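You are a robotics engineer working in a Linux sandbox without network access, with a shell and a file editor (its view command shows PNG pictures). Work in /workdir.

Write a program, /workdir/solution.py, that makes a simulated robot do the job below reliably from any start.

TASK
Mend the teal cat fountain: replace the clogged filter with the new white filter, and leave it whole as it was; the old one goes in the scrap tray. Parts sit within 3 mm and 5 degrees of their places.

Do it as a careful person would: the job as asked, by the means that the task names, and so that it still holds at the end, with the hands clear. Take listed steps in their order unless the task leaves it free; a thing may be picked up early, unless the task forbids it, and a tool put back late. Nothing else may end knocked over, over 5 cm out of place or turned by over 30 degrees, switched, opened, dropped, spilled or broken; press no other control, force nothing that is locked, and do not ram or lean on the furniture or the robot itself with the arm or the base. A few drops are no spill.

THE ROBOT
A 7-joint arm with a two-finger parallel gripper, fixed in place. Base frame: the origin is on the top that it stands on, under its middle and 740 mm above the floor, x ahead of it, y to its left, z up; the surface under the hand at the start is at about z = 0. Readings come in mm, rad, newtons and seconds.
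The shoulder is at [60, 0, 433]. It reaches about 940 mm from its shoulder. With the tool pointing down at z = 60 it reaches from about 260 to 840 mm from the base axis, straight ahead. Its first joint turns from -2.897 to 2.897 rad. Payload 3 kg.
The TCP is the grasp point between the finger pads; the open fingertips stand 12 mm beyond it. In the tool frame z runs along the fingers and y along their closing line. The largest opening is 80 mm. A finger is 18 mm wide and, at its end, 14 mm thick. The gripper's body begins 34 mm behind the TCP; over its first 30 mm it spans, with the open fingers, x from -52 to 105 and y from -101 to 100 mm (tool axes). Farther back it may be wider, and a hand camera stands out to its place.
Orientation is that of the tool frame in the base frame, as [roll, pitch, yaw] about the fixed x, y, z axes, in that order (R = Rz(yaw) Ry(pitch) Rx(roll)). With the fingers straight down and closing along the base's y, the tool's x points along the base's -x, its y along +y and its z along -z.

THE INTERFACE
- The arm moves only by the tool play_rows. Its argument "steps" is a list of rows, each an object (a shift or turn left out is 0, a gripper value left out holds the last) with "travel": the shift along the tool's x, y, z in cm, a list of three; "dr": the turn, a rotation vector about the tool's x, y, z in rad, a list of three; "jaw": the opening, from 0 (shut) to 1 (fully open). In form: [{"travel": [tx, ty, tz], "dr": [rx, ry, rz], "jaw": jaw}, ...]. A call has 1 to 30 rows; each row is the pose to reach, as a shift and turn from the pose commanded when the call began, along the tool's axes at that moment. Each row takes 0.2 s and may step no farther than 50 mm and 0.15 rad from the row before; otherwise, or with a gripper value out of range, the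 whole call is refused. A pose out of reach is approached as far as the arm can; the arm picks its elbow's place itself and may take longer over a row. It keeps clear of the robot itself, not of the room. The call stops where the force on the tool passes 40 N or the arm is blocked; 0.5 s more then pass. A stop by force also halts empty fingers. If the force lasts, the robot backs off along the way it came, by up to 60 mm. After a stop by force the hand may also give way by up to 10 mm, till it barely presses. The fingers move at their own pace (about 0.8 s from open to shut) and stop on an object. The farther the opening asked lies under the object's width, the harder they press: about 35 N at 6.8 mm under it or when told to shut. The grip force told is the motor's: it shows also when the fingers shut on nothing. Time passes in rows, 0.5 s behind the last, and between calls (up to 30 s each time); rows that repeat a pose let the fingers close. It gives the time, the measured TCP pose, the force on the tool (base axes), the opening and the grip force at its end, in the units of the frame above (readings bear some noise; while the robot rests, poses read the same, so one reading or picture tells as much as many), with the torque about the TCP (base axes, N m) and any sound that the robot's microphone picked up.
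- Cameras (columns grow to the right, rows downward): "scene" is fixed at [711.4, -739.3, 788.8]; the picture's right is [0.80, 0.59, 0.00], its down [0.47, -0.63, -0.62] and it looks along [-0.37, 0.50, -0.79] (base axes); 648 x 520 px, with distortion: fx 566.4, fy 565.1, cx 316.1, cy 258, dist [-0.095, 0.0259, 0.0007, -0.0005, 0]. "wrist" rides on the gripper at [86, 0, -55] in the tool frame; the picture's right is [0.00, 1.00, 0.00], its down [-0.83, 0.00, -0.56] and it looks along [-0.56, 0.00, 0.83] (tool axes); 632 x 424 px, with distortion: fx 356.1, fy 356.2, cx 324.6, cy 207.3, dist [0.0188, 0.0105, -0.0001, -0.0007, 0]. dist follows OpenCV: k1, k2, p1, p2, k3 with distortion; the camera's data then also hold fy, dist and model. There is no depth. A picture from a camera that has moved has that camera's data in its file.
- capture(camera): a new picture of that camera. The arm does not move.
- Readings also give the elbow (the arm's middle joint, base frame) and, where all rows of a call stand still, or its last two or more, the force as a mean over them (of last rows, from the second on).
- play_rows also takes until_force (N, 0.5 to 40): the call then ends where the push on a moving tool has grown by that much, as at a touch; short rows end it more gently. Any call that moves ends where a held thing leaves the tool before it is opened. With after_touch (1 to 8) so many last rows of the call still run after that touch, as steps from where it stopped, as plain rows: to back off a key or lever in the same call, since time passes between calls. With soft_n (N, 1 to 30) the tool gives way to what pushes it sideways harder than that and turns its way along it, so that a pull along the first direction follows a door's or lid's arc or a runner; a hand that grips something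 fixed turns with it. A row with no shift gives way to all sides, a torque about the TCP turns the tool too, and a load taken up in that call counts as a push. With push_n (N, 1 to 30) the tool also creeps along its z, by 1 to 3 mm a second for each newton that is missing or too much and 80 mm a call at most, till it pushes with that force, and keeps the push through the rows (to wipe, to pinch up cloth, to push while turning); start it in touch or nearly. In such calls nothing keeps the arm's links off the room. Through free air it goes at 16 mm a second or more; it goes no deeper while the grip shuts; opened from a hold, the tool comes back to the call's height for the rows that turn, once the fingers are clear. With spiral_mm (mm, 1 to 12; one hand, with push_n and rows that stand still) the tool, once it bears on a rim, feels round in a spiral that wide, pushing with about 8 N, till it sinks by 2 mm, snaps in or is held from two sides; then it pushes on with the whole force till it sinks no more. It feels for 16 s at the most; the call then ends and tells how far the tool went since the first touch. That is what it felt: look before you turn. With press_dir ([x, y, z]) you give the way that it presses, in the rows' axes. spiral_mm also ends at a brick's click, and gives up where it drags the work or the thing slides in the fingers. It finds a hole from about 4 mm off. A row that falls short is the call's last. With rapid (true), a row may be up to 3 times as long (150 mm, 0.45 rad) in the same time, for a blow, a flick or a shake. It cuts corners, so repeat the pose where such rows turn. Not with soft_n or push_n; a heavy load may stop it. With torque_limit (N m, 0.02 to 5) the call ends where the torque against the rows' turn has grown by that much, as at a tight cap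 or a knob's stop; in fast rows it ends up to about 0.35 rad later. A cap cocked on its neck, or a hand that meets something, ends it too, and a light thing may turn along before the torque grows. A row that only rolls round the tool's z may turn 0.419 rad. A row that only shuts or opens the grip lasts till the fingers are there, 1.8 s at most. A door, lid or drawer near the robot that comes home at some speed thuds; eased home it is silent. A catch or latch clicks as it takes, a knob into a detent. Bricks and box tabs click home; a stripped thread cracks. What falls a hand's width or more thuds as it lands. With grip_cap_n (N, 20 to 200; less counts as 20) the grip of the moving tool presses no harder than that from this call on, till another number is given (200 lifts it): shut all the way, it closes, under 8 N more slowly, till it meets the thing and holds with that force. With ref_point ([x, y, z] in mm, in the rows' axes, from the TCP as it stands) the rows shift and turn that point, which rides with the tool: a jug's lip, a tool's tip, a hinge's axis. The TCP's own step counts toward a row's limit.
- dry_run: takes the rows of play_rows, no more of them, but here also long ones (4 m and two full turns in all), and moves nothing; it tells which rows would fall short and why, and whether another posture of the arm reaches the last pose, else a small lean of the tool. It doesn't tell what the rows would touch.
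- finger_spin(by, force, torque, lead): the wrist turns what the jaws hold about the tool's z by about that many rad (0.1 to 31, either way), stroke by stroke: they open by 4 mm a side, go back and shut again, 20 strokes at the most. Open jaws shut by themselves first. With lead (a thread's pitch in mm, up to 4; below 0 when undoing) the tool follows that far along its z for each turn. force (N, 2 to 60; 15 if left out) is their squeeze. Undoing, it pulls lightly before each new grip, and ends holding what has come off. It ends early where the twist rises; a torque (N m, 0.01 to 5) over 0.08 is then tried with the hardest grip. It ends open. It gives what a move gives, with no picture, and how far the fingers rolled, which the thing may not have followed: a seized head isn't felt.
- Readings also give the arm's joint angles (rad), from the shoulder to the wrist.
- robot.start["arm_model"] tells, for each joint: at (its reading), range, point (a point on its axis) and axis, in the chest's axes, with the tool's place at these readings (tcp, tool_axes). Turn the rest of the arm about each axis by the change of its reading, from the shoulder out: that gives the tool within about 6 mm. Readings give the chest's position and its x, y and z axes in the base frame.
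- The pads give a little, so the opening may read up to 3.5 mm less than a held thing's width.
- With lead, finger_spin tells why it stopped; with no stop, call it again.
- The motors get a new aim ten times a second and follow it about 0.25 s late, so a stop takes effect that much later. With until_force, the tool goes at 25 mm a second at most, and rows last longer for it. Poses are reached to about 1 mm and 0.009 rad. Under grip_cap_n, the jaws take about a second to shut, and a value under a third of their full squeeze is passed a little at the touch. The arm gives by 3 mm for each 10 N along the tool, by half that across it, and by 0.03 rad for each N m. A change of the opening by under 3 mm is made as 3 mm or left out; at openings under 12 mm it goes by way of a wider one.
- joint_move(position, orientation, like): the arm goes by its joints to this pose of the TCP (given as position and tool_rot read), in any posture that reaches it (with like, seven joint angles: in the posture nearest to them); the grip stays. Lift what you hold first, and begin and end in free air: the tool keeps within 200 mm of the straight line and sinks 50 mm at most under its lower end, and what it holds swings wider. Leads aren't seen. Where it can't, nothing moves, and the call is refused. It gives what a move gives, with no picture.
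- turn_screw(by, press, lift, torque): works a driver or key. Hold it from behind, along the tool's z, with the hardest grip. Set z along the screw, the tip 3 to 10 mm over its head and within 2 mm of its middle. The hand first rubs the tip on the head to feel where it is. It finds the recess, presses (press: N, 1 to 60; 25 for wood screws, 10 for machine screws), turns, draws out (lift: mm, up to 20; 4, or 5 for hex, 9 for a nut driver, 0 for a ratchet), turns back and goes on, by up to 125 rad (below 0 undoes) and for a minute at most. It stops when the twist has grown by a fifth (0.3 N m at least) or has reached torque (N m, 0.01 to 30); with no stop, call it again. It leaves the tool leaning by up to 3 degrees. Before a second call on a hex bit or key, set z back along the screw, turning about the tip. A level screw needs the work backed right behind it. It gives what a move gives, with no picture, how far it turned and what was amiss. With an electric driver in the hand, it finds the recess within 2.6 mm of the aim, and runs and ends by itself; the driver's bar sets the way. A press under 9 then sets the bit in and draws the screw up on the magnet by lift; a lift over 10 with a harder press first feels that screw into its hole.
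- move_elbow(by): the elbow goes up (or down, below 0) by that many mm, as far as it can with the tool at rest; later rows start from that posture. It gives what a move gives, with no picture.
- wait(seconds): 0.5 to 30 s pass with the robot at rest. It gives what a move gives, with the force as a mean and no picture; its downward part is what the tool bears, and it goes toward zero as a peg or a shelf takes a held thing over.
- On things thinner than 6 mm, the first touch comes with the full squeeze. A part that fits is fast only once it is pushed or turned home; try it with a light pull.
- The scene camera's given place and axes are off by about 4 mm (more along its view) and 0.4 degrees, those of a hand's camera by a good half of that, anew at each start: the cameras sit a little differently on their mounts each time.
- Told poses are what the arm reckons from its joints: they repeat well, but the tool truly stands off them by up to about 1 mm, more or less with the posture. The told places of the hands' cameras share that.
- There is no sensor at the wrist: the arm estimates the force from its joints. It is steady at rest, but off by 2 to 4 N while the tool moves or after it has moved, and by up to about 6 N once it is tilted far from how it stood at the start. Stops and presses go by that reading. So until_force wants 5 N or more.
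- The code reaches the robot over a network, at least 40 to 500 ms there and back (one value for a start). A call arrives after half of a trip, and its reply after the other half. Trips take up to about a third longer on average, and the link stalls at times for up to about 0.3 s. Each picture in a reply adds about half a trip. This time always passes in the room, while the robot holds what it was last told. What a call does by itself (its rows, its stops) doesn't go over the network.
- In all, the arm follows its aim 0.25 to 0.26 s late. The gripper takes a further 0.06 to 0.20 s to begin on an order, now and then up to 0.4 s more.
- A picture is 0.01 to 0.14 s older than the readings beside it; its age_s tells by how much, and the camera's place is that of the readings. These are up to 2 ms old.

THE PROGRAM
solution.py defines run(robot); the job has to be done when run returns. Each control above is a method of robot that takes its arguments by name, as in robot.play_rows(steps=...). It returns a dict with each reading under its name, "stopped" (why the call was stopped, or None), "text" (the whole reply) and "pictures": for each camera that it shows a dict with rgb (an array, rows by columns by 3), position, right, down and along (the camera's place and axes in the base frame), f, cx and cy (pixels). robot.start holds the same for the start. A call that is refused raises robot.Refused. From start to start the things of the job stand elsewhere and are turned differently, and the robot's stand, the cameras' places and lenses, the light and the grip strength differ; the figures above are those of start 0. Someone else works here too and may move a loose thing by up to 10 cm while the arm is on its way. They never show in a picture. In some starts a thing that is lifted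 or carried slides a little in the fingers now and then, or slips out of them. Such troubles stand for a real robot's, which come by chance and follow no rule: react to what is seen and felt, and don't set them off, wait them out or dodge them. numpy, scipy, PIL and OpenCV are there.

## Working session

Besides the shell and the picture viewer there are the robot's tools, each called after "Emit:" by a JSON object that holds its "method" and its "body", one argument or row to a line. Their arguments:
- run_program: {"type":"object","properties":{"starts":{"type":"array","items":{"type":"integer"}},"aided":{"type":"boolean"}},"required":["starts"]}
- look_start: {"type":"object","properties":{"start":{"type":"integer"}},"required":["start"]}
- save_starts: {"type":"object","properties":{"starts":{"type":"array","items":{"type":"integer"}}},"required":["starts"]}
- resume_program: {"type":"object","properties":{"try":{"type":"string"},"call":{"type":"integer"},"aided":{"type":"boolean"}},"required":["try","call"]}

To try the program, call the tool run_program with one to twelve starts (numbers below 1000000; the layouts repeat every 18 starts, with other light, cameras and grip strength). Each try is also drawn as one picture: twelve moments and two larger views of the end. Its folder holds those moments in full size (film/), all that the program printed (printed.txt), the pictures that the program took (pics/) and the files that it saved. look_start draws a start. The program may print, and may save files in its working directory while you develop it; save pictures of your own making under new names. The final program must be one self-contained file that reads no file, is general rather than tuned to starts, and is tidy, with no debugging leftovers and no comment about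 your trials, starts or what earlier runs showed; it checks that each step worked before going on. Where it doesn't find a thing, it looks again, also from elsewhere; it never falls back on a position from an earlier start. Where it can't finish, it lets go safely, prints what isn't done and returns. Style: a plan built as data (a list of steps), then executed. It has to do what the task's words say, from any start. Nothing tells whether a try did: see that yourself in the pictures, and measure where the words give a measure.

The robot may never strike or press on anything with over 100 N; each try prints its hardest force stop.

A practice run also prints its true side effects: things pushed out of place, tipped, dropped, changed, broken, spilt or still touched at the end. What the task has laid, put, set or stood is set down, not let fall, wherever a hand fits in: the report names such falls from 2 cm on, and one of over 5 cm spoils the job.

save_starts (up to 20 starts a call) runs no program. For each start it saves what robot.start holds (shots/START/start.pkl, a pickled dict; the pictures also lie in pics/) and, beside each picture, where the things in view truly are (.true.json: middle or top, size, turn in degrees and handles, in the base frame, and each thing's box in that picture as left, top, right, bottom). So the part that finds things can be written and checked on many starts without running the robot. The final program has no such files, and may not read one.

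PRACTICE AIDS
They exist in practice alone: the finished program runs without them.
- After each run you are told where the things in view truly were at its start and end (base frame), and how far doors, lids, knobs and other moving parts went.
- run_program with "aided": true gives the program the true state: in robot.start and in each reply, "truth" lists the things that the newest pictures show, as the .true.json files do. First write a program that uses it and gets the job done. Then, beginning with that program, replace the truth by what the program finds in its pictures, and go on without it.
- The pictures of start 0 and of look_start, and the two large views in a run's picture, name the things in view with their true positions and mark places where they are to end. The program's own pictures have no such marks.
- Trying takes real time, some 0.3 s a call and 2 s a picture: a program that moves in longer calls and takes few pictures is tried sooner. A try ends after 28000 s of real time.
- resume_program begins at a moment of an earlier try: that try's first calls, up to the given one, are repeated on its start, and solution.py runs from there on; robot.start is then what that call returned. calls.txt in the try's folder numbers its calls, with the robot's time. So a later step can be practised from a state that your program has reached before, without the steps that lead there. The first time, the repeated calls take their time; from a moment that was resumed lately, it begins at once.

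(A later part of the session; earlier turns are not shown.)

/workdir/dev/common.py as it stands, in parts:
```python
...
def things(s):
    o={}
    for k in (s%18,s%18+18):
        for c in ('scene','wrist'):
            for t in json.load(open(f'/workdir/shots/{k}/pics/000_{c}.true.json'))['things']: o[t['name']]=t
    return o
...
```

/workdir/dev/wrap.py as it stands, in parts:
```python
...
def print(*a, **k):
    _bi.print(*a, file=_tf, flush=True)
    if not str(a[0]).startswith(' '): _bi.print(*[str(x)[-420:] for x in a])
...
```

```bash
cd /workdir && cat src/d_bench.py src/e_job.py
```

```text
# ---------------------------------------------------------------- what stands where

class Bench:
    """What has been seen of the table and the things on it."""

    def __init__(self, shoulder):
        self.fountain, self.loose = [], {}
        self.tray = self.leaflet = None
        self.plan = Plan(shoulder, 900, 6.0)
        self.bare = np.zeros(self.plan.points.shape[:2], bool)

    @property
    def bodies(self):
        return [*self.fountain, *self.loose.values()]

    @property
    def top(self):
        """The height of the fountain as it stands now."""
        return max(body.point(body.height)[2] for body in self.fountain)

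    def body(self, name):
        return next((body for body in self.bodies if body.name == name), None)

    def mounted(self, name):
        return any(body.name == name for body in self.fountain)

    def remove(self, name):
        self.fountain = [body for body in self.fountain if body.name != name]
        self.loose.pop(name, None)

    def seat(self, name):
        """The part as it would sit in the fountain."""
        return Body(name, at_height(self.body(KINDS[name].rests_on).foot, KINDS[name].seat))

    def in_tray(self, point):
        offset = (point - at_height(self.tray, 0)) @ spin(UP * self.tray[2])
        return bool(np.all(np.abs(offset[:2]) < np.array(TRAY_SIZE) / 2))

    def take_in(self, view):
        """Leaves the leaflet out of the view, and notes the bare table in it."""
        if self.leaflet is not None:
            view.cover(leaflet_points(self.leaflet, np.array([[-1], [1]]), np.array([0, 1])))
        self.bare |= self.plan.of("table", [view])
        return view

    def clouds(self, without=None):
        """Points on each of the things that the hand has to keep clear of."""
        clouds = [body.cloud for body in self.bodies if body.name != without]
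        clouds.append(frame_points(PLATE_LOW, PLATE_HIGH))
        if self.tray is not None:
            half = np.array([*TRAY_SIZE, 0]) / 2
            rim = frame_points(-half, half + UP * TRAY_RIM)
            clouds.append(rim @ spin(UP * self.tray[2]).T + at_height(self.tray, 0))
        if self.leaflet is not None:
            clouds.append(leaflet_points(self.leaflet, np.linspace(-1, 1, 29)[:, None], np.linspace(0, 1, 21)))
            wall = leaflet_points(self.leaflet, np.linspace(-1.3, 1.3, 21), 1.35)
            clouds.append(np.concatenate([wall * [1, 1, 0] + UP * z for z in range(0, 600, 30)]))
        return clouds

    def room(self):
        """For each cell of the plan, how far the bare table reaches around it."""
        bare = cv2.morphologyEx(self.bare.astype(np.uint8), cv2.MORPH_CLOSE, np.ones((3, 3), np.uint8))
        for cloud in self.clouds():
            cells = np.rint((cloud[:, :2] - self.plan.points[0, 0, :2]) / self.plan.cell).astype(np.int32)
            cv2.fillConvexPoly(bare, cv2.convexHull(cells), 0)
        return self.plan.cell * cv2.distanceTransform(bare, cv2.DIST_L2, 5)

    def block(self, point, radius):
        self.bare &= np.linalg.norm(self.plan.points - at_height(point, 0), axis=2) > radius


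def frame_points(low, high):
    """Points round the upper edge of a box."""
    turn = np.array([[low[0], low[1]], [high[0], low[1]], [high[0], high[1]], [low[0], high[1]]])
    edge = np.linspace(turn, np.roll(turn, 1, 0), 20).reshape(-1, 2)
    return np.column_stack([edge, np.full(len(edge), high[2])])


# ---------------------------------------------------------------- the job

HOVER = 50      # a part is looked at from this far before the grip
OVER = 25       # a held part passes this far over the fountain
SPARE = 24      # the fingers stand this much wider than the part that they come for
SEEN = 0.36     # the least agreement that counts as seeing a part


class Job:
    """The steps of the plan, and the looking and handling that they are made of."""

    def __init__(self, robot):
        self.arm = Arm(robot)
        self.bench = Bench(self.arm.shoulder)
        self.mount = np.zeros(6)
        self.yaw = heading(self.arm.aim.axes)
        self.held = None

    # -------- moving

    def boxes(self, opening=None):
        boxes = [HAND_BOXES, finger_boxes(self.arm.width if opening is None else opening)]
        if self.held:
            boxes.append([[self.held.cloud.min(0), self.held.cloud.max(0)]])
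        return np.concatenate(boxes)

    def crowding(self, pose, opening, clouds):
        """A cost for how near the hand comes to things at this pose; infinite where it would touch."""
        boxes = np.concatenate([HAND_BOXES, finger_boxes(opening)])
        gaps = [gap([pose], boxes, cloud) for cloud in clouds] + [corners(HAND_BOXES[0], pose)[:, 2].min()]
        return np.inf if min(gaps) < 1 else sum(max(0, 30 - one) ** 2 for one in gaps)

    def best_pose(self, place, opening, without=None):
        """Of the poses place(yaw, lean), the least leaned and least crowded one in reach, with its cost."""
        near = place(self.yaw, 0).position
        clouds = [c[np.linalg.norm(c[:, :2] - near[:2], axis=1) < 240] for c in self.bench.clouds(without)]
        for lean in (0, 0.1, 0.2, 0.3, 0.45, 0.6):
            best, least = None, np.inf
            for turn, signed in product(sorted(np.radians(range(-180, 180, 15)), key=abs), {lean, -lean}):
                pose = place(self.yaw + turn, signed)
                if 40 * abs(turn) < least and self.arm.reaches(pose):
                    cost = 40 * abs(turn) + self.crowding(pose, opening, clouds)
                    if cost < least:
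                        best, least = pose, cost
            if best:
                return best, least + 5000 * lean
        return None, np.inf

    def move(self, poses, opening=None):
        arrived = self.arm.follow(poses, opening)
        if not arrived and not self.arm.reading["stopped"] and span(self.arm.pose, poses[-1])[0] < 20:
            arrived = self.arm.follow(line(self.arm.aim, poses[-1]))
        self.check_grip()
        if not arrived:
            raise Trouble(f"the arm did not get there ({self.arm.reading['stopped'] or 'out of reach'})")

    def travel(self, goal, opening=None):
        """Goes to the pose, as low as it can while well clear of everything."""
        if span(self.arm.aim, goal)[0] < 2 and span(self.arm.aim, goal)[1] < 0.02:
            return
        boxes, points = self.boxes(opening), np.concatenate(self.bench.clouds())
        for height in np.arange(max(self.arm.aim.position[2], goal.position[2]), 420, 15):
            route = self.arm.route(goal, height)
            if gap([pose for pose in route if pose.position[2] > height - 1], boxes, points) > 15:
                break
        self.move(route, opening)

    def overlook(self, point, height, yaw=None):
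        """A pose in easy reach from which the hand camera looks down on the point."""
        distance, direction = self.arm.polar(point)
        place = self.arm.shoulder + np.clip(distance, 345, 740) * np.array([np.cos(direction), np.sin(direction), 0])
        return Pose(at_height(place, height), pointing(direction if yaw is None else yaw))

    # -------- looking

    def carried(self):
        """The held part where it is now."""
        pose = self.arm.pose
        return self.held.moved(pose.position, pose.axes)

    def glance(self, camera="wrist"):
        view = self.arm.look(camera, self.mount * (camera == "wrist"))
        for box in finger_boxes(self.arm.width):
            view.cover(corners(box, self.arm.pose))
        return self.bench.take_in(view)

    def besides(self, *names):
        """The known bodies that may hide those named."""
        return [body for body in self.bench.bodies if body.name not in names] + ([self.carried()] if self.held else [])

    def spot_fountain(self, view, near, radius):
        group = [body.moved(at_height(near - self.bench.fountain[0].foot, 0)) for body in self.bench.fountain]
        fits = search(view, group, self.besides(*[body.name for body in group]), radius)
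        if not fits or fits[0].score < SEEN:
            return False
        self.bench.fountain = [old.moved(at_height(new.foot - old.foot, 0))
                               for old, new in zip(self.bench.fountain, fits[0].bodies)]
        return True

    def spot_part(self, name, view, near, radius):
        for fit in search(view, [Body(name, at_height(near, 0))], self.besides(name), radius, 5):
            if fit.score > SEEN + 0.1 and colouring(view, fit.bodies[0]) > 0.55:
                self.bench.loose[name] = Body(name, at_height(fit.bodies[0].foot, 0))
                return True
        return False

    def spot_tray(self, view, near, radius):
        tray = find_tray(view, near, radius + 80)
        if tray is not None:
            self.bench.tray = tray
        return tray is not None

    def hunt(self, what, spot, near, view=None):
        """Looks for a thing from here, then from higher up, then all over the table, till spot finds it."""
        if view and (spot(view, near, 20) or spot(view, near, 130)):
            return
        self.travel(self.overlook(near, 240))
        if spot(self.glance(), near, 250) or spot(self.glance("scene"), near, 700):
            return
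        middle = self.arm.polar(near)[1]
        for distance, turn in ((400, 0), (400, -0.6), (680, -0.45), (680, 0), (680, 0.45), (400, 0.6)):
            point = at_height(self.arm.shoulder, 0) + spin(UP * (middle + turn))[:, 0] * distance
            if self.bench.bare[np.linalg.norm(self.bench.plan.points - point, axis=2) < 100].mean() > 0.4:
                self.travel(self.overlook(point, 330))
                if spot(self.glance(), point, 400) or spot(self.glance("scene"), point, 700):
                    return
        raise Trouble(f"the {what} was not found")

    def find_fountain(self, view):
        """Finds the fountain anew and tells whether it still stands where it was."""
        before, pose = self.bench.fountain[0].foot, self.arm.aim
        self.hunt("fountain", self.spot_fountain, before, view)
        return self.arm.aim is pose and np.linalg.norm(self.bench.fountain[0].foot - before) < 15

    def find_part(self, name, view):
        """Finds the part anew and tells whether it still stands where it was."""
        if self.bench.mounted(name):
            return self.find_fountain(view)
        before, pose = self.bench.loose.pop(name).foot, self.arm.aim
        self.hunt(name, partial(self.spot_part, name), before, view)
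        return self.arm.aim is pose and np.linalg.norm(self.bench.loose[name].foot - before) < 20

    def measure(self, body, view, radius=6):
        """The part's own fit near where it should be, free to tilt, or None."""
        fits = search(view, [body], self.besides(body.name), radius, 2, (4, 4, 3, 0.05, 0.05, 0.05))
        return fits[0].bodies[0] if fits and fits[0].score > SEEN else None

    def measure_held(self, view):
        """Notes how the part lies in the fingers now."""
        pose, part = self.arm.pose, self.carried()
        steady = refine(view, [part], [], (2, 0.5, 0.4, 0.003, 0.003, 0.003), pose.axes)
        best = Fit(steady.bodies, steady.score + 0.08)
        for starts in ([(0, 0, 0)], product((-4, 0, 4), (0, 4, 8), (-0.24, -0.08, 0.08, 0.24))):
            for x, z, turn in starts:
                slid = part.moved(pose.axes @ [x, 0, z], spin(pose.axes[:, 1] * turn), pose.position)
                best = max(best, refine(view, [slid], [], (4, 0.5, 4, 0.01, 0.1, 0.01), pose.axes),
                           key=lambda fit: fit.score)
            if best.score > 0.52:
                break
        if best.score > SEEN:
            self.held = best.bodies[0].moved(-pose.position).moved(turn=pose.axes.T)

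    # -------- handling

    def check_grip(self):
        if self.held and (abs(self.arm.width - self.held.kind.width) > 5 or "left" in (self.arm.reading["stopped"] or "")):
            part, self.held = self.carried(), None
            self.bench.loose[part.name] = Body(part.name, at_height(part.foot, 0))
            raise Trouble(f"the {part.name} slipped out of the fingers")

    def grip_pose(self, body):
        point = body.point(body.kind.grip)
        opening = min(body.kind.width + SPARE, FULL_OPEN)
        pose, _ = self.best_pose(lambda yaw, lean: Pose(point, pointing(yaw, lean)), opening, body.name)
        if pose is None:
            raise Trouble(f"the hand cannot get at the {body.name}")
        return pose, opening

    def take(self, name):
        """Picks the part up and lifts it clear."""
        if self.held:
            return
        if self.bench.body(name) is None:
            self.hunt(name, partial(self.spot_part, name), self.bench.fountain[0].foot)
        for _ in range(4):
            pose, opening = self.grip_pose(self.bench.body(name))
            self.travel(backed(pose, HOVER), opening)
            view = self.glance()
            if self.find_part(name, view):
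                break
        else:
            raise Trouble(f"the {name} does not stay put")
        mounted, body = self.bench.mounted(name), self.bench.body(name)
        if mounted:
            body = self.measure(body, view) or body
        pose = Pose(body.point(body.kind.grip), pose.axes)
        self.arm.feel(backed(pose, HOVER - 4), pose, opening)
        if span(self.arm.pose, pose)[0] > 3:
            self.move(line(self.arm.aim, backed(pose, HOVER)))
            raise Trouble(f"the fingers met something on their way to the {name}")
        self.arm.heard = ""
        self.arm.grip(0)
        if abs(self.arm.width - body.kind.width) > 4:
            self.arm.grip(opening)
            self.move(line(self.arm.aim, backed(pose, HOVER)))
            raise Trouble(f"the fingers missed the {name}")
        pose = self.arm.pose
        held = body.moved(-pose.position).moved(turn=pose.axes.T)
        self.held = Body(name, held.foot * [1, 0, 1], held.axis * [1, 0, 1])
        if mounted and name in SNAPS:
            self.pull_off()
        self.bench.remove(name)
        lift = self.bench.top + OVER - body.foot[2] if mounted else 30
        top = Pose(at_height(self.arm.aim.position, max(self.arm.aim.position[2], pose.position[2] + lift)), self.arm.aim.axes)
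        self.move(line(self.arm.aim, top))

    def held_lean(self):
        """The lean of the tool at which the held part is upright."""
        return np.arctan2(-self.held.axis[0], -self.held.axis[2])

    def standing(self, point, yaw, lean=0.0):
        """The tool's pose that stands the held part on the point."""
        axes = pointing(yaw, self.held_lean() + lean)
        part = self.held.moved(turn=axes)
        return Pose(point - at_height(part.foot, part.cloud[:, 2].min()), axes)

    def lower(self, goal):
        """Lowers the held part till it bears on something, and tells how far above the goal that is."""
        for force in (6, 9):
            start = Pose(at_height(goal.position, self.arm.aim.position[2] - 1), goal.axes)
            self.arm.feel(start, shifted(goal, -5 * UP), force=force)
            self.check_grip()
            short = self.arm.pose.position[2] - goal.position[2]
            if short < 2:
                break
        return short

    def push_home(self, goal):
        """Lowers the held part to the goal, pushing where it needs that, and tells whether it went home."""
        def home():
            snapped = "snap" in self.arm.heard or self.held.name not in SNAPS
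            return snapped and self.arm.pose.position[2] - goal.position[2] < 2.5

        self.arm.heard = ""
        self.lower(goal)
        for depth in (5, 7, 9):
            if not home() and self.arm.pose.position[2] - goal.position[2] < 4:
                self.arm.press(depth)
        return home()

    def release(self):
        """Lets go, draws the hand back and gives the part where it was left."""
        part, self.held = self.carried(), None
        self.arm.grip(self.arm.width + 14)
        self.move(line(self.arm.aim, backed(self.arm.aim, HOVER)))
        return part

    def free_spot(self):
        """A place on the bare table, near the fountain, with room for the held part and the hand."""
        room, points = self.bench.room()[::3, ::3].ravel(), self.bench.plan.points[::3, ::3].reshape(-1, 3)
        reach = np.linalg.norm((points - self.arm.shoulder)[:, :2], axis=1)
        costs = (0.3 * np.maximum(self.held.radius + 50 + self.held.height - room, 0) ** 2
                 + 0.2 * np.maximum(np.abs(reach - 540) - 150, 0) ** 2
                 + np.linalg.norm(points - self.bench.fountain[0].foot, axis=1))
        costs[room < self.held.radius + 22] = np.inf
        best, least = None, np.inf
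        for i in np.argsort(costs)[:80]:
            if costs[i] >= least:
                break
            cost = costs[i] + self.best_pose(partial(self.standing, points[i]), self.held.kind.width + SPARE)[1]
            if cost < least:
                best, least = points[i], cost
        if best is None:
            raise Trouble(f"there is no room for the {self.held.name}")
        return best

    def hover(self, point, height):
        """Brings the held part to that height over the point, and looks at it and at what is below."""
        pose, _ = self.best_pose(partial(self.standing, point), self.held.kind.width + 14)
        if pose is None:
            raise Trouble(f"the hand cannot get the {self.held.name} there")
        lean = -rotvec(self.standing(point, heading(pose.axes)).axes.T @ pose.axes)[1]
        self.travel(shifted(pose, UP * (height - point[2])))
        view = self.glance()
        self.measure_held(view)
        return view, partial(self.standing, yaw=heading(pose.axes), lean=lean)

    # -------- steps

    def survey(self):
        """Finds the things from afar, then calibrates the hand camera over the fountain."""
        start = [View(self.arm.robot.start["pictures"][camera]) for camera in ("scene", "wrist")]
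        self.bench.leaflet = find_leaflet(start)
        scene, _ = [self.bench.take_in(view) for view in start]
        here = self.arm.aim
        self.move(line(here, Pose(at_height(here.position, max(here.position[2], 320)), here.axes)))
        middle = at_height(here.position, 0)
        self.bench.fountain = [Body(name, middle + UP * KINDS[name].seat) for name in WHOLE]
        if not self.spot_fountain(scene, middle, 800):
            self.hunt("fountain", self.spot_fountain, middle)
        for _ in range(4):
            self.travel(self.overlook(self.bench.fountain[0].foot, 185, self.yaw))
            views = [self.glance()]
            if self.find_fountain(views[0]):
                break
        direction = self.arm.polar(self.bench.fountain[0].foot)[1]
        for turn in (0.9, -0.9) if wrap(self.yaw - direction) > 0 else (-0.9, 0.9):
            self.travel(Pose(self.arm.aim.position, pointing(direction + turn)))
            views.append(self.glance())
        self.mount, self.bench.fountain = calibrate(views, self.bench.fountain)
        if min(agreement(view, self.bench.fountain) for view in views) < SEEN:
            self.mount = np.zeros(6)
            raise Trouble("the pictures of the fountain do not agree")
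        self.yaw, basin = direction, self.bench.fountain[0].foot
        for what, spot in (("tray", self.spot_tray), ("white filter", partial(self.spot_part, "white filter"))):
            if not any(spot(view, basin, 600) for view in (scene, *views)):
                self.hunt(what, spot, basin)

    def set_aside(self, name):
        """Stands the part on the bare table."""
        self.take(name)
        spot = self.free_spot()
        _, pose_for = self.hover(spot, 25)
        if self.lower(pose_for(spot)) > 5:
            self.bench.block(spot, 60)
            self.move(line(self.arm.aim, shifted(self.arm.aim, UP * HOVER)))
            raise Trouble(f"something is in the way of the {name}")
        self.bench.loose[name] = Body(name, at_height(self.release().foot, 0))
        self.find_part(name, self.glance())

    def scrap(self, name):
        """Stands the part in the scrap tray."""
        self.take(name)
        for _ in range(4):
            before = self.tray_spot()
            view, pose_for = self.hover(before, 70)
            pose = self.arm.aim
            self.hunt("tray", self.spot_tray, self.bench.tray, view)
            if self.arm.aim is pose and np.linalg.norm(self.tray_spot() - before) < 25:
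                break
        if self.lower(pose_for(self.tray_spot())) > 5:
            self.move(line(self.arm.aim, shifted(self.arm.aim, UP * HOVER)))
            raise Trouble("something is in the way in the tray")
        self.bench.loose[name] = part = Body(name, at_height(self.release().foot, TRAY_FLOOR))
        part = self.measure(part, self.glance(), 25)
        if part is None or not self.bench.in_tray(part.middle):
            raise Trouble(f"the {name} is not seen in the tray")

    def tray_spot(self):
        """The tray's middle, or a little nearer where that is hard to reach."""
        middle = at_height(self.bench.tray, TRAY_FLOOR)
        distance, direction = self.arm.polar(middle)
        return middle - np.clip(distance - 750, 0, 14) * spin(UP * direction)[:, 0]

    def fit(self, name):
        """Sets the part on its seat in the fountain."""
        self.take(name)
        for _ in range(4):
            if abs(self.held_lean()) > 0.07:
                self.set_aside(name)
                self.take(name)
            view, pose_for = self.hover(self.bench.seat(name).foot, self.bench.top + OVER)
            if self.find_fountain(view) and abs(self.held_lean()) <= 0.07:
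                break
        else:
            raise Trouble(f"the {name} could not be lined up")
        goal = pose_for(self.bench.seat(name).foot)
        if not self.push_home(goal):
            self.move(line(self.arm.aim, shifted(goal, UP * (self.bench.top + OVER - KINDS[name].seat))))
            raise Trouble(f"the {name} did not go home")
        self.release()
        view = self.glance()
        seat = self.bench.seat(name)
        part = self.measure(seat, view)
        if part is None or np.linalg.norm(part.middle - seat.middle) > 2.6 or part.tilt > 0.07:
            raise Trouble(f"the {name} does not sit right")
        self.bench.fountain.append(Body(name, at_height(part.middle, seat.foot[2])))

    def withdraw(self):
        self.travel(self.overlook(self.bench.fountain[0].foot, 260, self.yaw), FULL_OPEN)


WHOLE = ("basin", "clogged filter", "pump cover", "riser pipe", "dish", "spout")
Step = namedtuple("Step", "action parts")
PLAN = [
    Step(Job.survey, ()),
    Step(Job.set_aside, ("spout",)),
    Step(Job.set_aside, ("dish",)),
    Step(Job.set_aside, ("riser pipe",)),
    Step(Job.set_aside, ("pump cover",)),
    Step(Job.scrap, ("clogged filter",)),
    Step(Job.fit, ("white filter",)),
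    Step(Job.fit, ("pump cover",)),
    Step(Job.fit, ("riser pipe",)),
    Step(Job.fit, ("dish",)),
    Step(Job.fit, ("spout",)),
    Step(Job.withdraw, ()),
]


def run(robot):
    job = Job(robot)
    for step in PLAN:
        for _ in range(3):
            try:
                step.action(job, *step.parts)
                break
            except Trouble as trouble:
                print(f"{step.action.__name__} {step.parts}: {trouble}")
        else:
            print("gave up")
            return
```

```bash
cd /workdir && cat dev/wrap.py dev/common.py dev/x3.py; ls dev runs | head -120
```

```text
# ======== development wrapper (not part of the final program)
import pickle as _pk, time as _tm, traceback as _tb
import builtins as _bi
_tf = open('trace.txt', 'w')
def print(*a, **k):
    _bi.print(*a, file=_tf, flush=True)
    if not str(a[0]).startswith(' '): _bi.print(*[str(x)[-420:] for x in a])
np.set_printoptions(precision=1, suppress=True, linewidth=200)
def _slim(o):
    o = dict(o)
    if 'pictures' in o: o['pictures'] = {c: {k: v for k, v in p.items() if k != 'rgb'} for c, p in o['pictures'].items()}
    return o
class _Rec:
    def __init__(s, robot):
        s.r, s.start, s.Refused, s.log, s.n = robot, robot.start, robot.Refused, [('start', {}, _slim(robot.start))], 0
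    def __getattr__(s, name):
        def call(**kw):
            out = getattr(s.r, name)(**kw); s.n += 1
            s.log.append((name, kw, _slim(out)))
            if name == 'capture': print('  #%d pic %s' % (s.n, kw['camera']))
            elif 'position' in out:
                print('  #%d t%.0f %s n%d %s p %s rot %s q %s F %s w %s %s' % (s.n, out['time'], '' if name == 'play_rows' else name, len(kw.get('steps', [])), {k: v for k, v in kw.items() if k not in ('steps', 'position', 'orientation', 'like')} or '', out['position'], np.round(out['tool_rot'], 2).tolist(), np.array(out['joint angles']), np.array(out['ft_force']), out['width'], (out['stopped'] or '')[:200].replace("the force on the tool changed by as much as was asked; the commanded pose now lies on the row's line, as far along as the tool got", 'touch')), {k: v for k, v in out.items() if k not in s.start and k not in ('truth',) and 'mean' not in k and 'joints allow' not in k and 'stopped in' not in k} or '')
            return out
        return call
def _trace(cls, name, show):
    f = getattr(cls, name) if cls else globals()[name]
    def g(*a, **k):
        t = _tm.process_time(); out = f(*a, **k)
        print('   ', name, show(a, out), '%.1fs' % (_tm.process_time() - t)); return out
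    setattr(cls, name, g) if cls else globals().__setitem__(name, g)
_b = lambda b: '%s %s tilt %.1f' % (b.name, b.foot, np.degrees(b.tilt))
_trace(None, 'search', lambda a, o: 'r%d ' % a[3] + (_b(o[0].bodies[0]) + ' col %.2f ' % colouring(a[0], o[0].bodies[0]) if o else a[1][0].name) + str([round(f.score, 2) for f in o]))
_trace(None, 'calibrate', lambda a, o: '%s %s' % (o[0][:3], np.degrees(o[0][3:]) * 10))
_trace(None, 'find_tray', lambda a, o: o)
_trace(None, 'find_leaflet', lambda a, o: o)
_trace(Job, 'measure_held', lambda a, o: 'HELD %s %s lean %.1f agree %.2f' % (a[0].held.name, a[0].held.foot, np.degrees(a[0].held_lean()), agreement(a[1], [a[0].carried()])))
_trace(Job, 'free_spot', lambda a, o: o)
_trace(Job, 'lower', lambda a, o: 'short %.1f' % o)
_run = run
def run(robot):
    rec = _Rec(robot)
    try: _run(rec)
    except Exception: print(_tb.format_exc())
    finally:
        _pk.dump(rec.log, open('log.pkl', 'wb'))
import sys, glob, pickle, json, time, os
src=''.join(open(f).read() for f in sorted(glob.glob('/workdir/src/*.py')))
exec(compile(src,'sol','exec'))
np.set_printoptions(precision=2,suppress=True,linewidth=200)
def things(s):
    o={}
    for k in (s%18,s%18+18):
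        for c in ('scene','wrist'):
            for t in json.load(open(f'/workdir/shots/{k}/pics/000_{c}.true.json'))['things']: o[t['name']]=t
    return o
def draw(v,bodies,scale=1,crop=None,text=''):
    im=cv2.resize(v.rgb[:,:,::-1],None,fx=scale,fy=scale,interpolation=cv2.INTER_CUBIC if scale>=1 else cv2.INTER_AREA)
    for b in bodies:
        p,n=b.edges(v,[o for o in bodies if o is not b]); uv=v.project(p)
        for u in (uv[v.shows(uv)]+.5)*scale-.5: cv2.circle(im,(int(round(u[0]*16)),int(round(u[1]*16))),int(max(8,16*scale/3)),(0,0,255),-1,cv2.LINE_AA,4)
    if crop: im=im[int(crop[1]*scale):int(crop[3]*scale),int(crop[0]*scale):int(crop[2]*scale)].copy()
    cv2.putText(im,text,(4,14),0,0.45,(0,255,255),1)
    return im
def tile(ims,cols,out='/workdir/pics/a.png'):
    h=max(i.shape[0] for i in ims); w=max(i.shape[1] for i in ims); rows=(len(ims)+cols-1)//cols
    W=np.zeros((rows*h,cols*w,3),np.uint8)
    for k,i in enumerate(ims): W[k//cols*h:k//cols*h+i.shape[0],k%cols*w:k%cols*w+i.shape[1]]=i
    cv2.imwrite(out,W)

def pic(run, n):
    f=glob.glob(f'/workdir/runs/{run}/pics/{n:03d}_*.png')[0]
    d=json.load(open(f[:-4]+'.json')); d['rgb']=cv2.imread(f)[:,:,::-1]; return d
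def tool_pose(d):
    cam=np.array([d['right'],d['down'],d['along']]).T
    C=np.array([[0,1,0],[-0.8270,0,-0.5622],[-0.5622,0,0.8270]]).T
    R=Rotation.from_matrix(cam@C.T).as_matrix()
    return Pose(np.array(d['position'])-R@[86,0,-55],R)
def wview(run,n,width=80,mount=np.zeros(6)):
    d=pic(run,n); v=View(d,mount); v.pose=tool_pose(d)
    for box in finger_boxes(width): v.cover(corners(box,v.pose))
    return v

def _pull_off(self):
    arm = self.arm; base = arm.aim; z0 = arm.pose.position[2]
    name = self.held.name
    print('GRIP', name, repr(arm.heard), arm.reading['ft_force'])
    if name == 'spout':
        if MODE[0] == 0:
            for tag, rows in (('y1', [dict(travel=[0, .1, 0])] * 3 + [{}] * 2), ('y2', [dict(travel=[0, .2, 0])] * 3+ [{}] * 2), ('x2', [dict(travel=[.2, 0, 0])] * 3+ [{}] * 2), ('z5', [dict(travel=[0, 0, .5])] * 3+ [{}] * 2)):
                arm.heard = ''; arm.play(rows); print(tag, repr(arm.heard))
        arm.heard = ''
        arm.follow(line(base, shifted(base, UP * 30))); print('lift', repr(arm.heard), arm.reading['ft_force']); arm.heard = ''
        return
    arm.heard = ''
    arm.follow([shifted(base, UP * 4), shifted(base, UP * 8), shifted(base, UP * 8)]); print('lift', repr(arm.heard), arm.reading['ft_force'])
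    raise SystemExit
Job.pull_off = _pull_off
MODE = [0]
_feel = Arm.feel
def _feel2(self, start, goal, opening=None, force=6.0):
    if opening and goal.position[2] > 105:
        if MODE[0]: goal = shifted(goal, goal.axes[:, 1] * 1.5)
        _feel(self, start, goal, opening, force)
        if MODE[0] == 2: self.play([{}], grip_cap_n=20)
    else: _feel(self, start, goal, opening, force)
Arm.feel = _feel2
_run2 = run
def run(robot):
    MODE[0] = int(np.asarray(robot.start['pictures']['scene']['rgb'])[100:200, 100:200].astype(int).sum()) % 3; print('MODE', MODE[0])
    try: _run2(robot)
    except SystemExit: pass
dev:
ba.pkl
ba.py
common.py
ds8.py
e1.py
e2.py
e3.py
e4.py
e5.py
lib0.py
m1.py
m2.py
mont.py
prof.py
t1.py
t2.py
t3.py
t4.py
t5.py
t6.py
v0.py
vis.py
wrap.py
x1.py
x2.py
x3.py
x4.py

runs:
002_start5
003_start5
004_start5
005_start5
006_start5
007_start5
008_start5
010_start5
011_start0
011_start1
011_start6
011_start7
012_start0
013_start0
014_start0
014_start1
014_start10
014_start11
014_start12
014_start13
014_start14
014_start2
014_start3
014_start4
014_start8
014_start9
015_start0
016_start0
016_start12
016_start13
016_start18
016_start36
016_start54
016_start72
017_start13
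018_start13
019_start0
019_start12
019_start13
019_start18
019_start30
019_start31
019_start36
019_start48
019_start54
019_start66
020_start0
021_start10
```

View /workdir/pics/a.png

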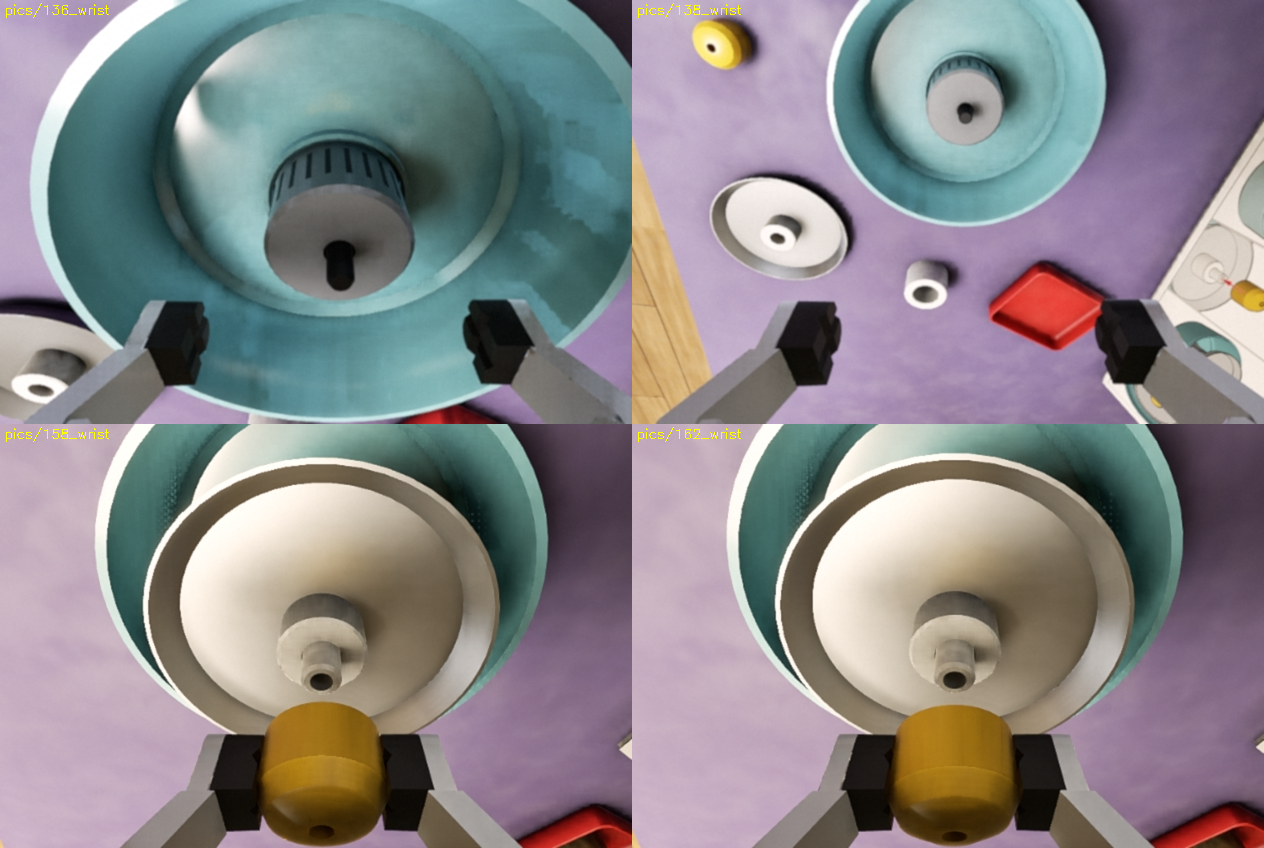

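View /workdir/start0/pics/000_scene.png

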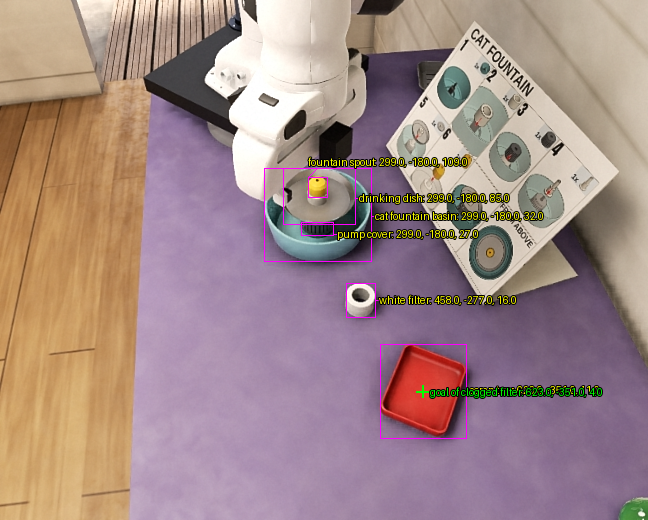

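```bash
cd /workdir && ls runs/014_start10 runs/014_start10/film; cat dev/mont.py; cat > dev/lay.py <<'E'
from common import *
for s in range(18):
    t=things(s)
    print(s, {k.split()[-1] if 'filter' not in k else k:(np.round(v.get('middle',v.get('top')))[:2].astype(int).tolist()) for k,v in t.items() if not any(w in k for w in ('spout','dish','riser','cover','clogged'))})
print(things(0))
E
PYTHONPATH=$PYTHONPATH:dev python dev/lay.py
```

```text
runs/014_start10:
calls.txt
film
film.png
pics
printed.txt
solution.py

runs/014_start10/film:
00_0s.png
01_26s.png
02_49s.png
03_68s.png
04_88s.png
05_107s.png
06_134s.png
07_166s.png
08_200s.png
09_238s.png
10_281s.png
11_316s.png
import sys, pickle, glob, numpy as np, cv2
def mont(files, out, cols=3, scale=1.0, crop=None):
    ims=[]
    for f in files:
        if f.endswith('.pkl'): im=pickle.load(open(f,'rb'))['rgb'][:,:,::-1].copy()
        else: im=cv2.imread(f)
        if crop: im=im[crop[1]:crop[3],crop[0]:crop[2]]
        im=cv2.resize(im,None,fx=scale,fy=scale,interpolation=cv2.INTER_CUBIC if scale>1 else cv2.INTER_AREA)
        cv2.putText(im,'/'.join(f.split('/')[-2:])[-34:-4],(4,14),0,0.45,(0,255,255),1)
        ims.append(im)
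    h=max(i.shape[0] for i in ims); w=max(i.shape[1] for i in ims)
    rows=(len(ims)+cols-1)//cols
    W=np.zeros((rows*h,cols*w,3),np.uint8)
    for k,i in enumerate(ims): W[k//cols*h:k//cols*h+i.shape[0],k%cols*w:k%cols*w+i.shape[1]]=i
    cv2.imwrite(out,W)
if __name__=='__main__':
    import argparse
    ap=argparse.ArgumentParser(); ap.add_argument('out'); ap.add_argument('files',nargs='+'); ap.add_argument('-c',type=int,default=3); ap.add_argument('-s',type=float,default=1); ap.add_argument('-k',type=int,nargs=4)
    a=ap.parse_args(); mont(a.files,a.out,a.c,a.s,a.k)AttributeError: 'NoneType' object has no attribute 'rint'

The above exception was the direct cause of the following exception:

Traceback (most recent call last):
  File "/workdir/dev/lay.py", line 4, in <module>
    print(s, {k.split()[-1] if 'filter' not in k else k:(np.round(v.get('middle',v.get('top')))[:2].astype(int).tolist()) for k,v in t.items() if not any(w in k for w in ('spout','dish','riser','cover','clogged'))})
                                                         ~~~~~~~~^^^^^^^^^^^^^^^^^^^^^^^^^^^^^^
TypeError: loop of ufunc does not support argument 0 of type NoneType which has no callable rint method
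```

```bash
cd /workdir && cat > dev/lay.py <<'E'
from common import *
print(things(0))
for s in range(18):
    t=things(s)
    o={}
    for k,v in t.items():
        if any(w in k for w in ('spout','dish','riser','cover','clogged')): continue
        p=[v[q] for q in v if q in ('middle','top','centre','center','position','at') and v[q] is not None]
        o[k]=np.round(p[0][:2]).astype(int).tolist() if p else None
    print(s,o)
E
PYTHONPATH=$PYTHONPATH:dev python dev/lay.py
```

```text
{'cat fountain basin': {'name': 'cat fountain basin', 'centre': [299.0, -180.0, 32.0], 'size': [184.0, 184.0, 63.0], 'yaw': -76.0, 'tilt': 0, 'foot_top_z': [0.0, 63.0], 'box': [401, 177, 567, 316]}, 'white filter': {'name': 'white filter', 'centre': [458.0, -277.0, 16.0], 'size': [45.0, 45.0, 32.0], 'yaw': -38.0, 'tilt': 0, 'foot_top_z': [0.0, 32.0], 'box': [365, 300, 398, 336]}, 'drinking dish': {'name': 'drinking dish', 'centre': [299.0, -180.0, 85.0], 'size': [129.0, 129.0, 20.0], 'yaw': -76.0, 'tilt': 0, 'foot_top_z': [75.0, 95.0], 'box': [430, 230, 553, 316]}, 'pump cover': {'name': 'pump cover', 'centre': [299.0, -180.0, 27.0], 'size': [56.0, 56.0, 39.0], 'yaw': -76.0, 'tilt': 0, 'foot_top_z': [7.0, 46.0], 'box': [444, 217, 492, 249]}, 'fountain spout': {'name': 'fountain spout', 'centre': [299.0, -180.0, 109.0], 'size': [32.0, 32.0, 24.0], 'yaw': -76.0, 'tilt': 0, 'foot_top_z': [97.0, 121.0], 'box': [477, 273, 514, 306]}, 'scrap': {'name': 'scrap', 'top': [623.0, -351.0, 4.0], 'size': [114.0, 94.0], 'yaw': 102.0}, 'scrap tray': {'name': 'scrap tray', 'centre': [623.0, -351.0, 11.0], 'size': [120.0, 100.0, 22.0], 'yaw': 102.0, 'tilt': 0, 'foot_top_z': [0.0, 22.0], 'box': [262, 207, 365, 284]}}
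0 {'cat fountain basin': [299, -180], 'white filter': [458, -277], 'scrap': [623, -351], 'scrap tray': [623, -351]}
1 {'cat fountain basin': [319, 564], 'white filter': [563, 569], 'scrap': [434, 712], 'leaflet': [76, 626]}
2 {'cat fountain basin': [274, 327], 'white filter': [426, 481], 'scrap': [331, 603], 'leaflet': [130, 705], 'scrap tray': [331, 603]}
3 {'cat fountain basin': [143, 520], 'white filter': [163, 297], 'scrap': [361, 256], 'leaflet': [490, 572], 'scrap tray': [361, 256]}
4 {'cat fountain basin': [237, 351], 'white filter': [355, 477], 'scrap': [483, 594], 'leaflet': [61, 505]}
5 {'cat fountain basin': [423, 129], 'white filter': [631, 78], 'scrap': [776, 119], 'leaflet': [426, 373], 'scrap tray': [776, 119]}
6 {'cat fountain basin': [285, 325], 'white filter': [545, 631], 'scrap': [408, 720], 'leaflet': [80, 559]}
7 {'cat fountain basin': [204, 650], 'white filter': [258, 168], 'scrap': [234, 422], 'scrap tray': [234, 422]}
8 {'cat fountain basin': [435, 39], 'white filter': [747, 24], 'scrap': [861, 110], 'leaflet': [510, 307]}
9 {'cat fountain basin': [352, -1], 'white filter': [558, 173], 'scrap': [575, 24], 'leaflet': [509, 336], 'scrap tray': [575, 24]}
10 {'cat fountain basin': [266, 347], 'white filter': [355, 635], 'scrap': [197, 765], 'leaflet': [-72, 536], 'scrap tray': [197, 765]}
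11 {'cat fountain basin': [296, 450], 'white filter': [444, 622], 'scrap': [265, 788], 'leaflet': [-6, 596], 'scrap tray': [265, 788]}
12 {'cat fountain basin': [453, 86], 'white filter': [492, 301], 'scrap': [727, 230], 'leaflet': [451, 476]}
13 {'cat fountain basin': [293, 363], 'white filter': [487, 453], 'scrap': [393, 659], 'leaflet': [49, 531], 'scrap tray': [393, 659]}
14 {'cat fountain basin': [279, 434], 'white filter': [509, 537], 'scrap': [445, 678], 'leaflet': [57, 660]}
15 {'cat fountain basin': [225, 571], 'white filter': [67, 377], 'scrap': [298, 191], 'leaflet': [482, 516], 'scrap tray': [298, 191]}
16 {'cat fountain basin': [259, 450], 'white filter': [454, 497], 'scrap': [486, 667], 'leaflet': [137, 664]}
17 {'cat fountain basin': [325, 451], 'white filter': [525, 439], 'scrap': [361, 701], 'leaflet': [62, 555], 'scrap tray': [361, 701]}
```

View /workdir/runs/014_start10/film.png

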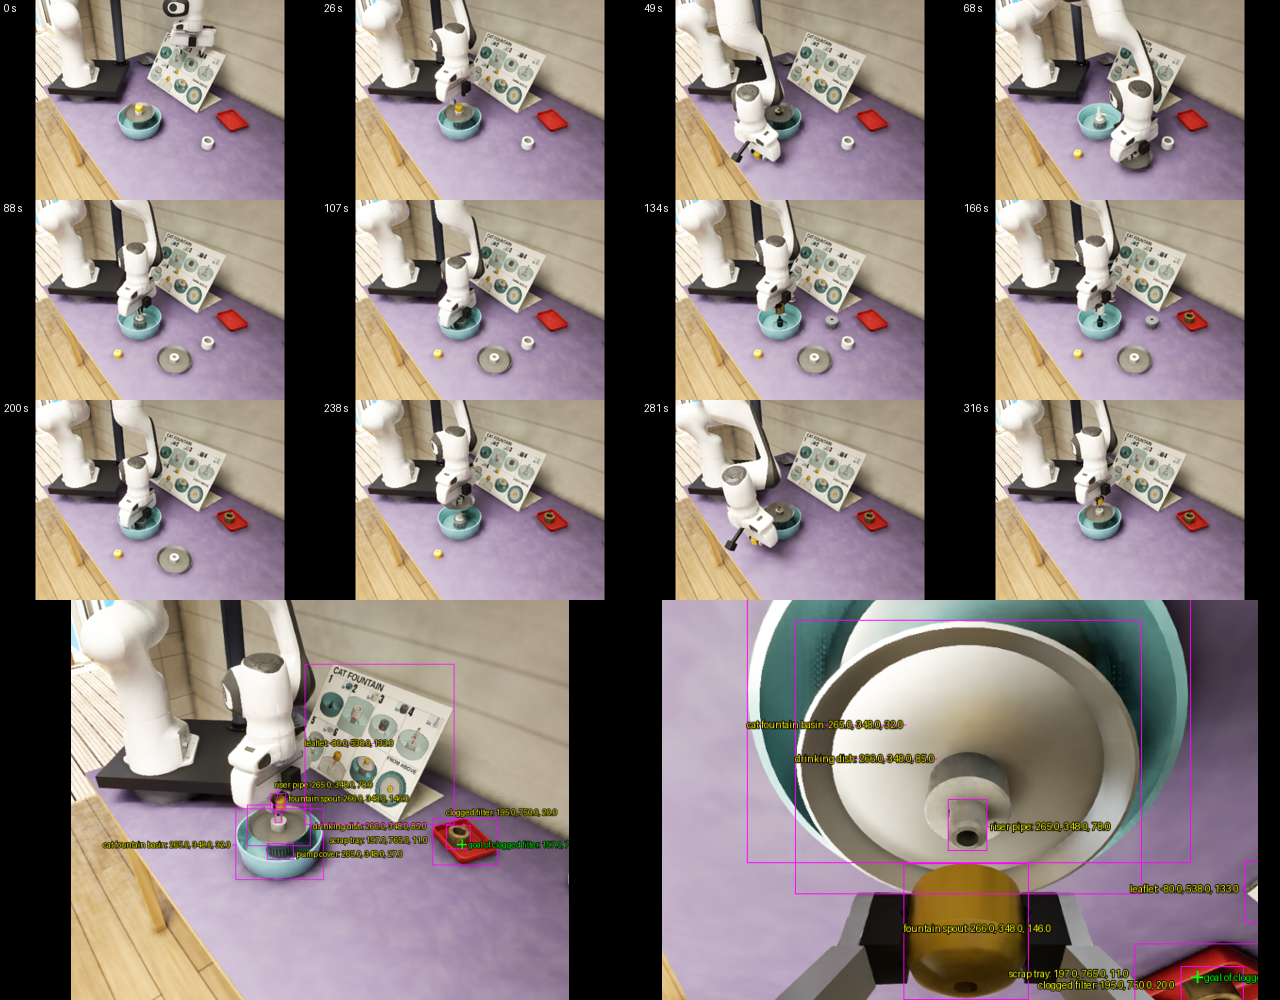

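```bash
cd /workdir && head -c 2500 runs/014_start10/printed.txt; cat > /tmp/l.py <<'E'
import cv2,glob,numpy as np
fs=sorted(glob.glob('runs/014_start10/film/*'))
ims=[cv2.imread(f) for f in fs]
print(ims[0].shape)
g=[cv2.cvtColor(i,cv2.COLOR_BGR2GRAY).astype(np.float32) for i in ims]
for f,a in zip(fs,g):
    t=g[-1][190:260,420:470]
    r=cv2.matchTemplate(a[170:280,400:490],t,cv2.TM_CCOEFF_NORMED); print(f,np.unravel_index(r.argmax(),r.shape),r.max())
E
python /tmp/l.py
```

```text
    find_leaflet [-22.  472.    0.8] 0.8s
  #1 t2  n4  p [4.0, 558.6, 319.9] rot [3.14, 0.0, 3.14] q [ 2.1  0.2 -0.5  2.1  0.1  0.8  1.6] F [ 1.6 -1.9  0.4] w 80.0  
    search r800 basin [256.2 347.6   0.3] tilt 0.0 col 0.67 [0.63, 0.23, 0.22] 1.3s
  #2 t9  n22  p [256.4, 347.3, 381.2] rot [3.14, -0.0, 3.14] q [ 1.8 -0.5 -0.7  2.6 -0.4  1.   1.4] F [-1.4 -0.9  0.2] w 80.0  
  #3 t11  n8  p [256.3, 348.1, 184.7] rot [3.14, -0.0, 3.14] q [ 1.9  0.2 -0.8  2.7  0.5  0.3  0.7] F [ 0.3 -1.  -0.1] w 80.0  
  #4 pic wrist
    search r20 basin [262.2 346.5   3.5] tilt 0.0 col 0.14 [0.83, 0.38, 0.38] 0.3s
  #5 t14  n3  p [256.4, 348.0, 184.6] rot [-3.14, -0.0, -3.0] q [ 1.9  0.2 -0.8  2.7  0.4  0.3  0.6] F [-0.6 -1.9  0. ] w 80.0  
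  #6 pic wrist
  #7 t19  n21  p [256.2, 347.6, 184.6] rot [3.14, -0.0, -1.2] q [ 1.6  0.1 -0.4  2.7  0.2  0.3 -1. ] F [-1.9 -2.  -0.7] w 80.0  
  #8 pic wrist
    search r16 basin [262.2 346.5   3.7] tilt 0.0 col 0.14 [0.83, 0.42, 0.4, 0.35] 0.4s
    search r16 basin [262.4 346.3   3.7] tilt 0.0 col 0.14 [0.83, 0.45, 0.37, 0.37] 0.4s
    search r16 basin [268.  344.4   3.9] tilt 0.0 col 0.11 [0.82, 0.37, 0.36, 0.31] 0.4s
    calibrate [0.8 1.3 5.2] [ 1.3  0.3 -0.8] 1.5s
    find_tray [191.8 768.5   0.4] 0.4s
    search r600 white filter [350.6 636.4   0. ] tilt 0.0 col 1.00 [0.74, 0.52, 0.26, 0.0, 0.0] 0.7s
  #9 t26  n14  p [265.6, 347.7, 160.9] rot [3.14, -0.0, -2.1] q [ 1.7  0.3 -0.5  2.7  0.5  0.3 -0.4] F [-1.4 -1.1  3.2] w 55.0  
  #10 pic wrist
    search r20 basin [265.7 347.6  -0.1] tilt 0.0 col 0.12 [0.8, 0.8, 0.44] 0.4s
    search r6 spout [265.8 347.8  96.2] tilt 0.4 col 1.00 [0.76, 0.75] 0.0s
  #11 t30  n11 {'until_force': 6.0} p [265.6, 348.1, 110.3] rot [-3.14, -0.0, -2.1] q [ 1.4  0.4 -0.3  2.6  0.7  0.2 -0.5] F [-0.7 -2.  -0.3] w 55.0  
  #12 t31  n2  p [266.3, 347.8, 110.5] rot [3.14, -0.0, -2.1] q [ 1.4  0.4 -0.3  2.6  0.7  0.2 -0.5] F [ 2.1 -3.6  0.8] w 30.7  
  #13 t33  n3  p [266.3, 347.8, 110.5] rot [3.14, -0.0, -2.1] q [ 1.4  0.4 -0.3  2.6  0.7  0.2 -0.6] F [ 1.9 -3.4  0.2] w 30.7  
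  #14 t34  n3  p [265.6, 347.7, 111.8] rot [-3.14, -0.0, -2.1] q [ 1.4  0.4 -0.3  2.6  0.7  0.2 -0.5] F [ 0.8 -1.1  0.7] w 30.7  {'heard': 'pop'}
POP spout slow step 2 force before 0.6
  #15 t36  n3  p [265.6, 347.6, 147.4] rot [-3.14, -0.0, -2.1] q [ 1.6  0.3 -0.5  2.7  0.6  0.2 -0.4] F [ 0.1 -1.7  0.5] w 30.7  
    free_spot [437.9 288.    0. ] 2.0s
  #16 t43  n22  p [437.5, 288.5, 56.6] rot [-3.14, 0.0, -0.53] q [ 0.8  0.7 -0.1  2.4  (400, 640, 3)
runs/014_start10/film/00_0s.png (np.int64(22), np.int64(20)) 0.7876428
runs/014_start10/film/01_26s.png (np.int64(21), np.int64(21)) 0.7691569
runs/014_start10/film/02_49s.png (np.int64(21), np.int64(21)) 0.7597379
runs/014_start10/film/03_68s.png (np.int64(21), np.int64(21)) 0.619828
runs/014_start10/film/04_88s.png (np.int64(21), np.int64(21)) 0.76939094
runs/014_start10/film/05_107s.png (np.int64(21), np.int64(21)) 0.76942676
runs/014_start10/film/06_134s.png (np.int64(21), np.int64(21)) 0.7695264
runs/014_start10/film/07_166s.png (np.int64(20), np.int64(20)) 0.97896826
runs/014_start10/film/08_200s.png (np.int64(20), np.int64(20)) 0.97921634
runs/014_start10/film/09_238s.png (np.int64(20), np.int64(20)) 0.9790332
runs/014_start10/film/10_281s.png (np.int64(20), np.int64(20)) 0.9796222
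runs/014_start10/film/11_316s.png (np.int64(20), np.int64(20)) 1.0
```

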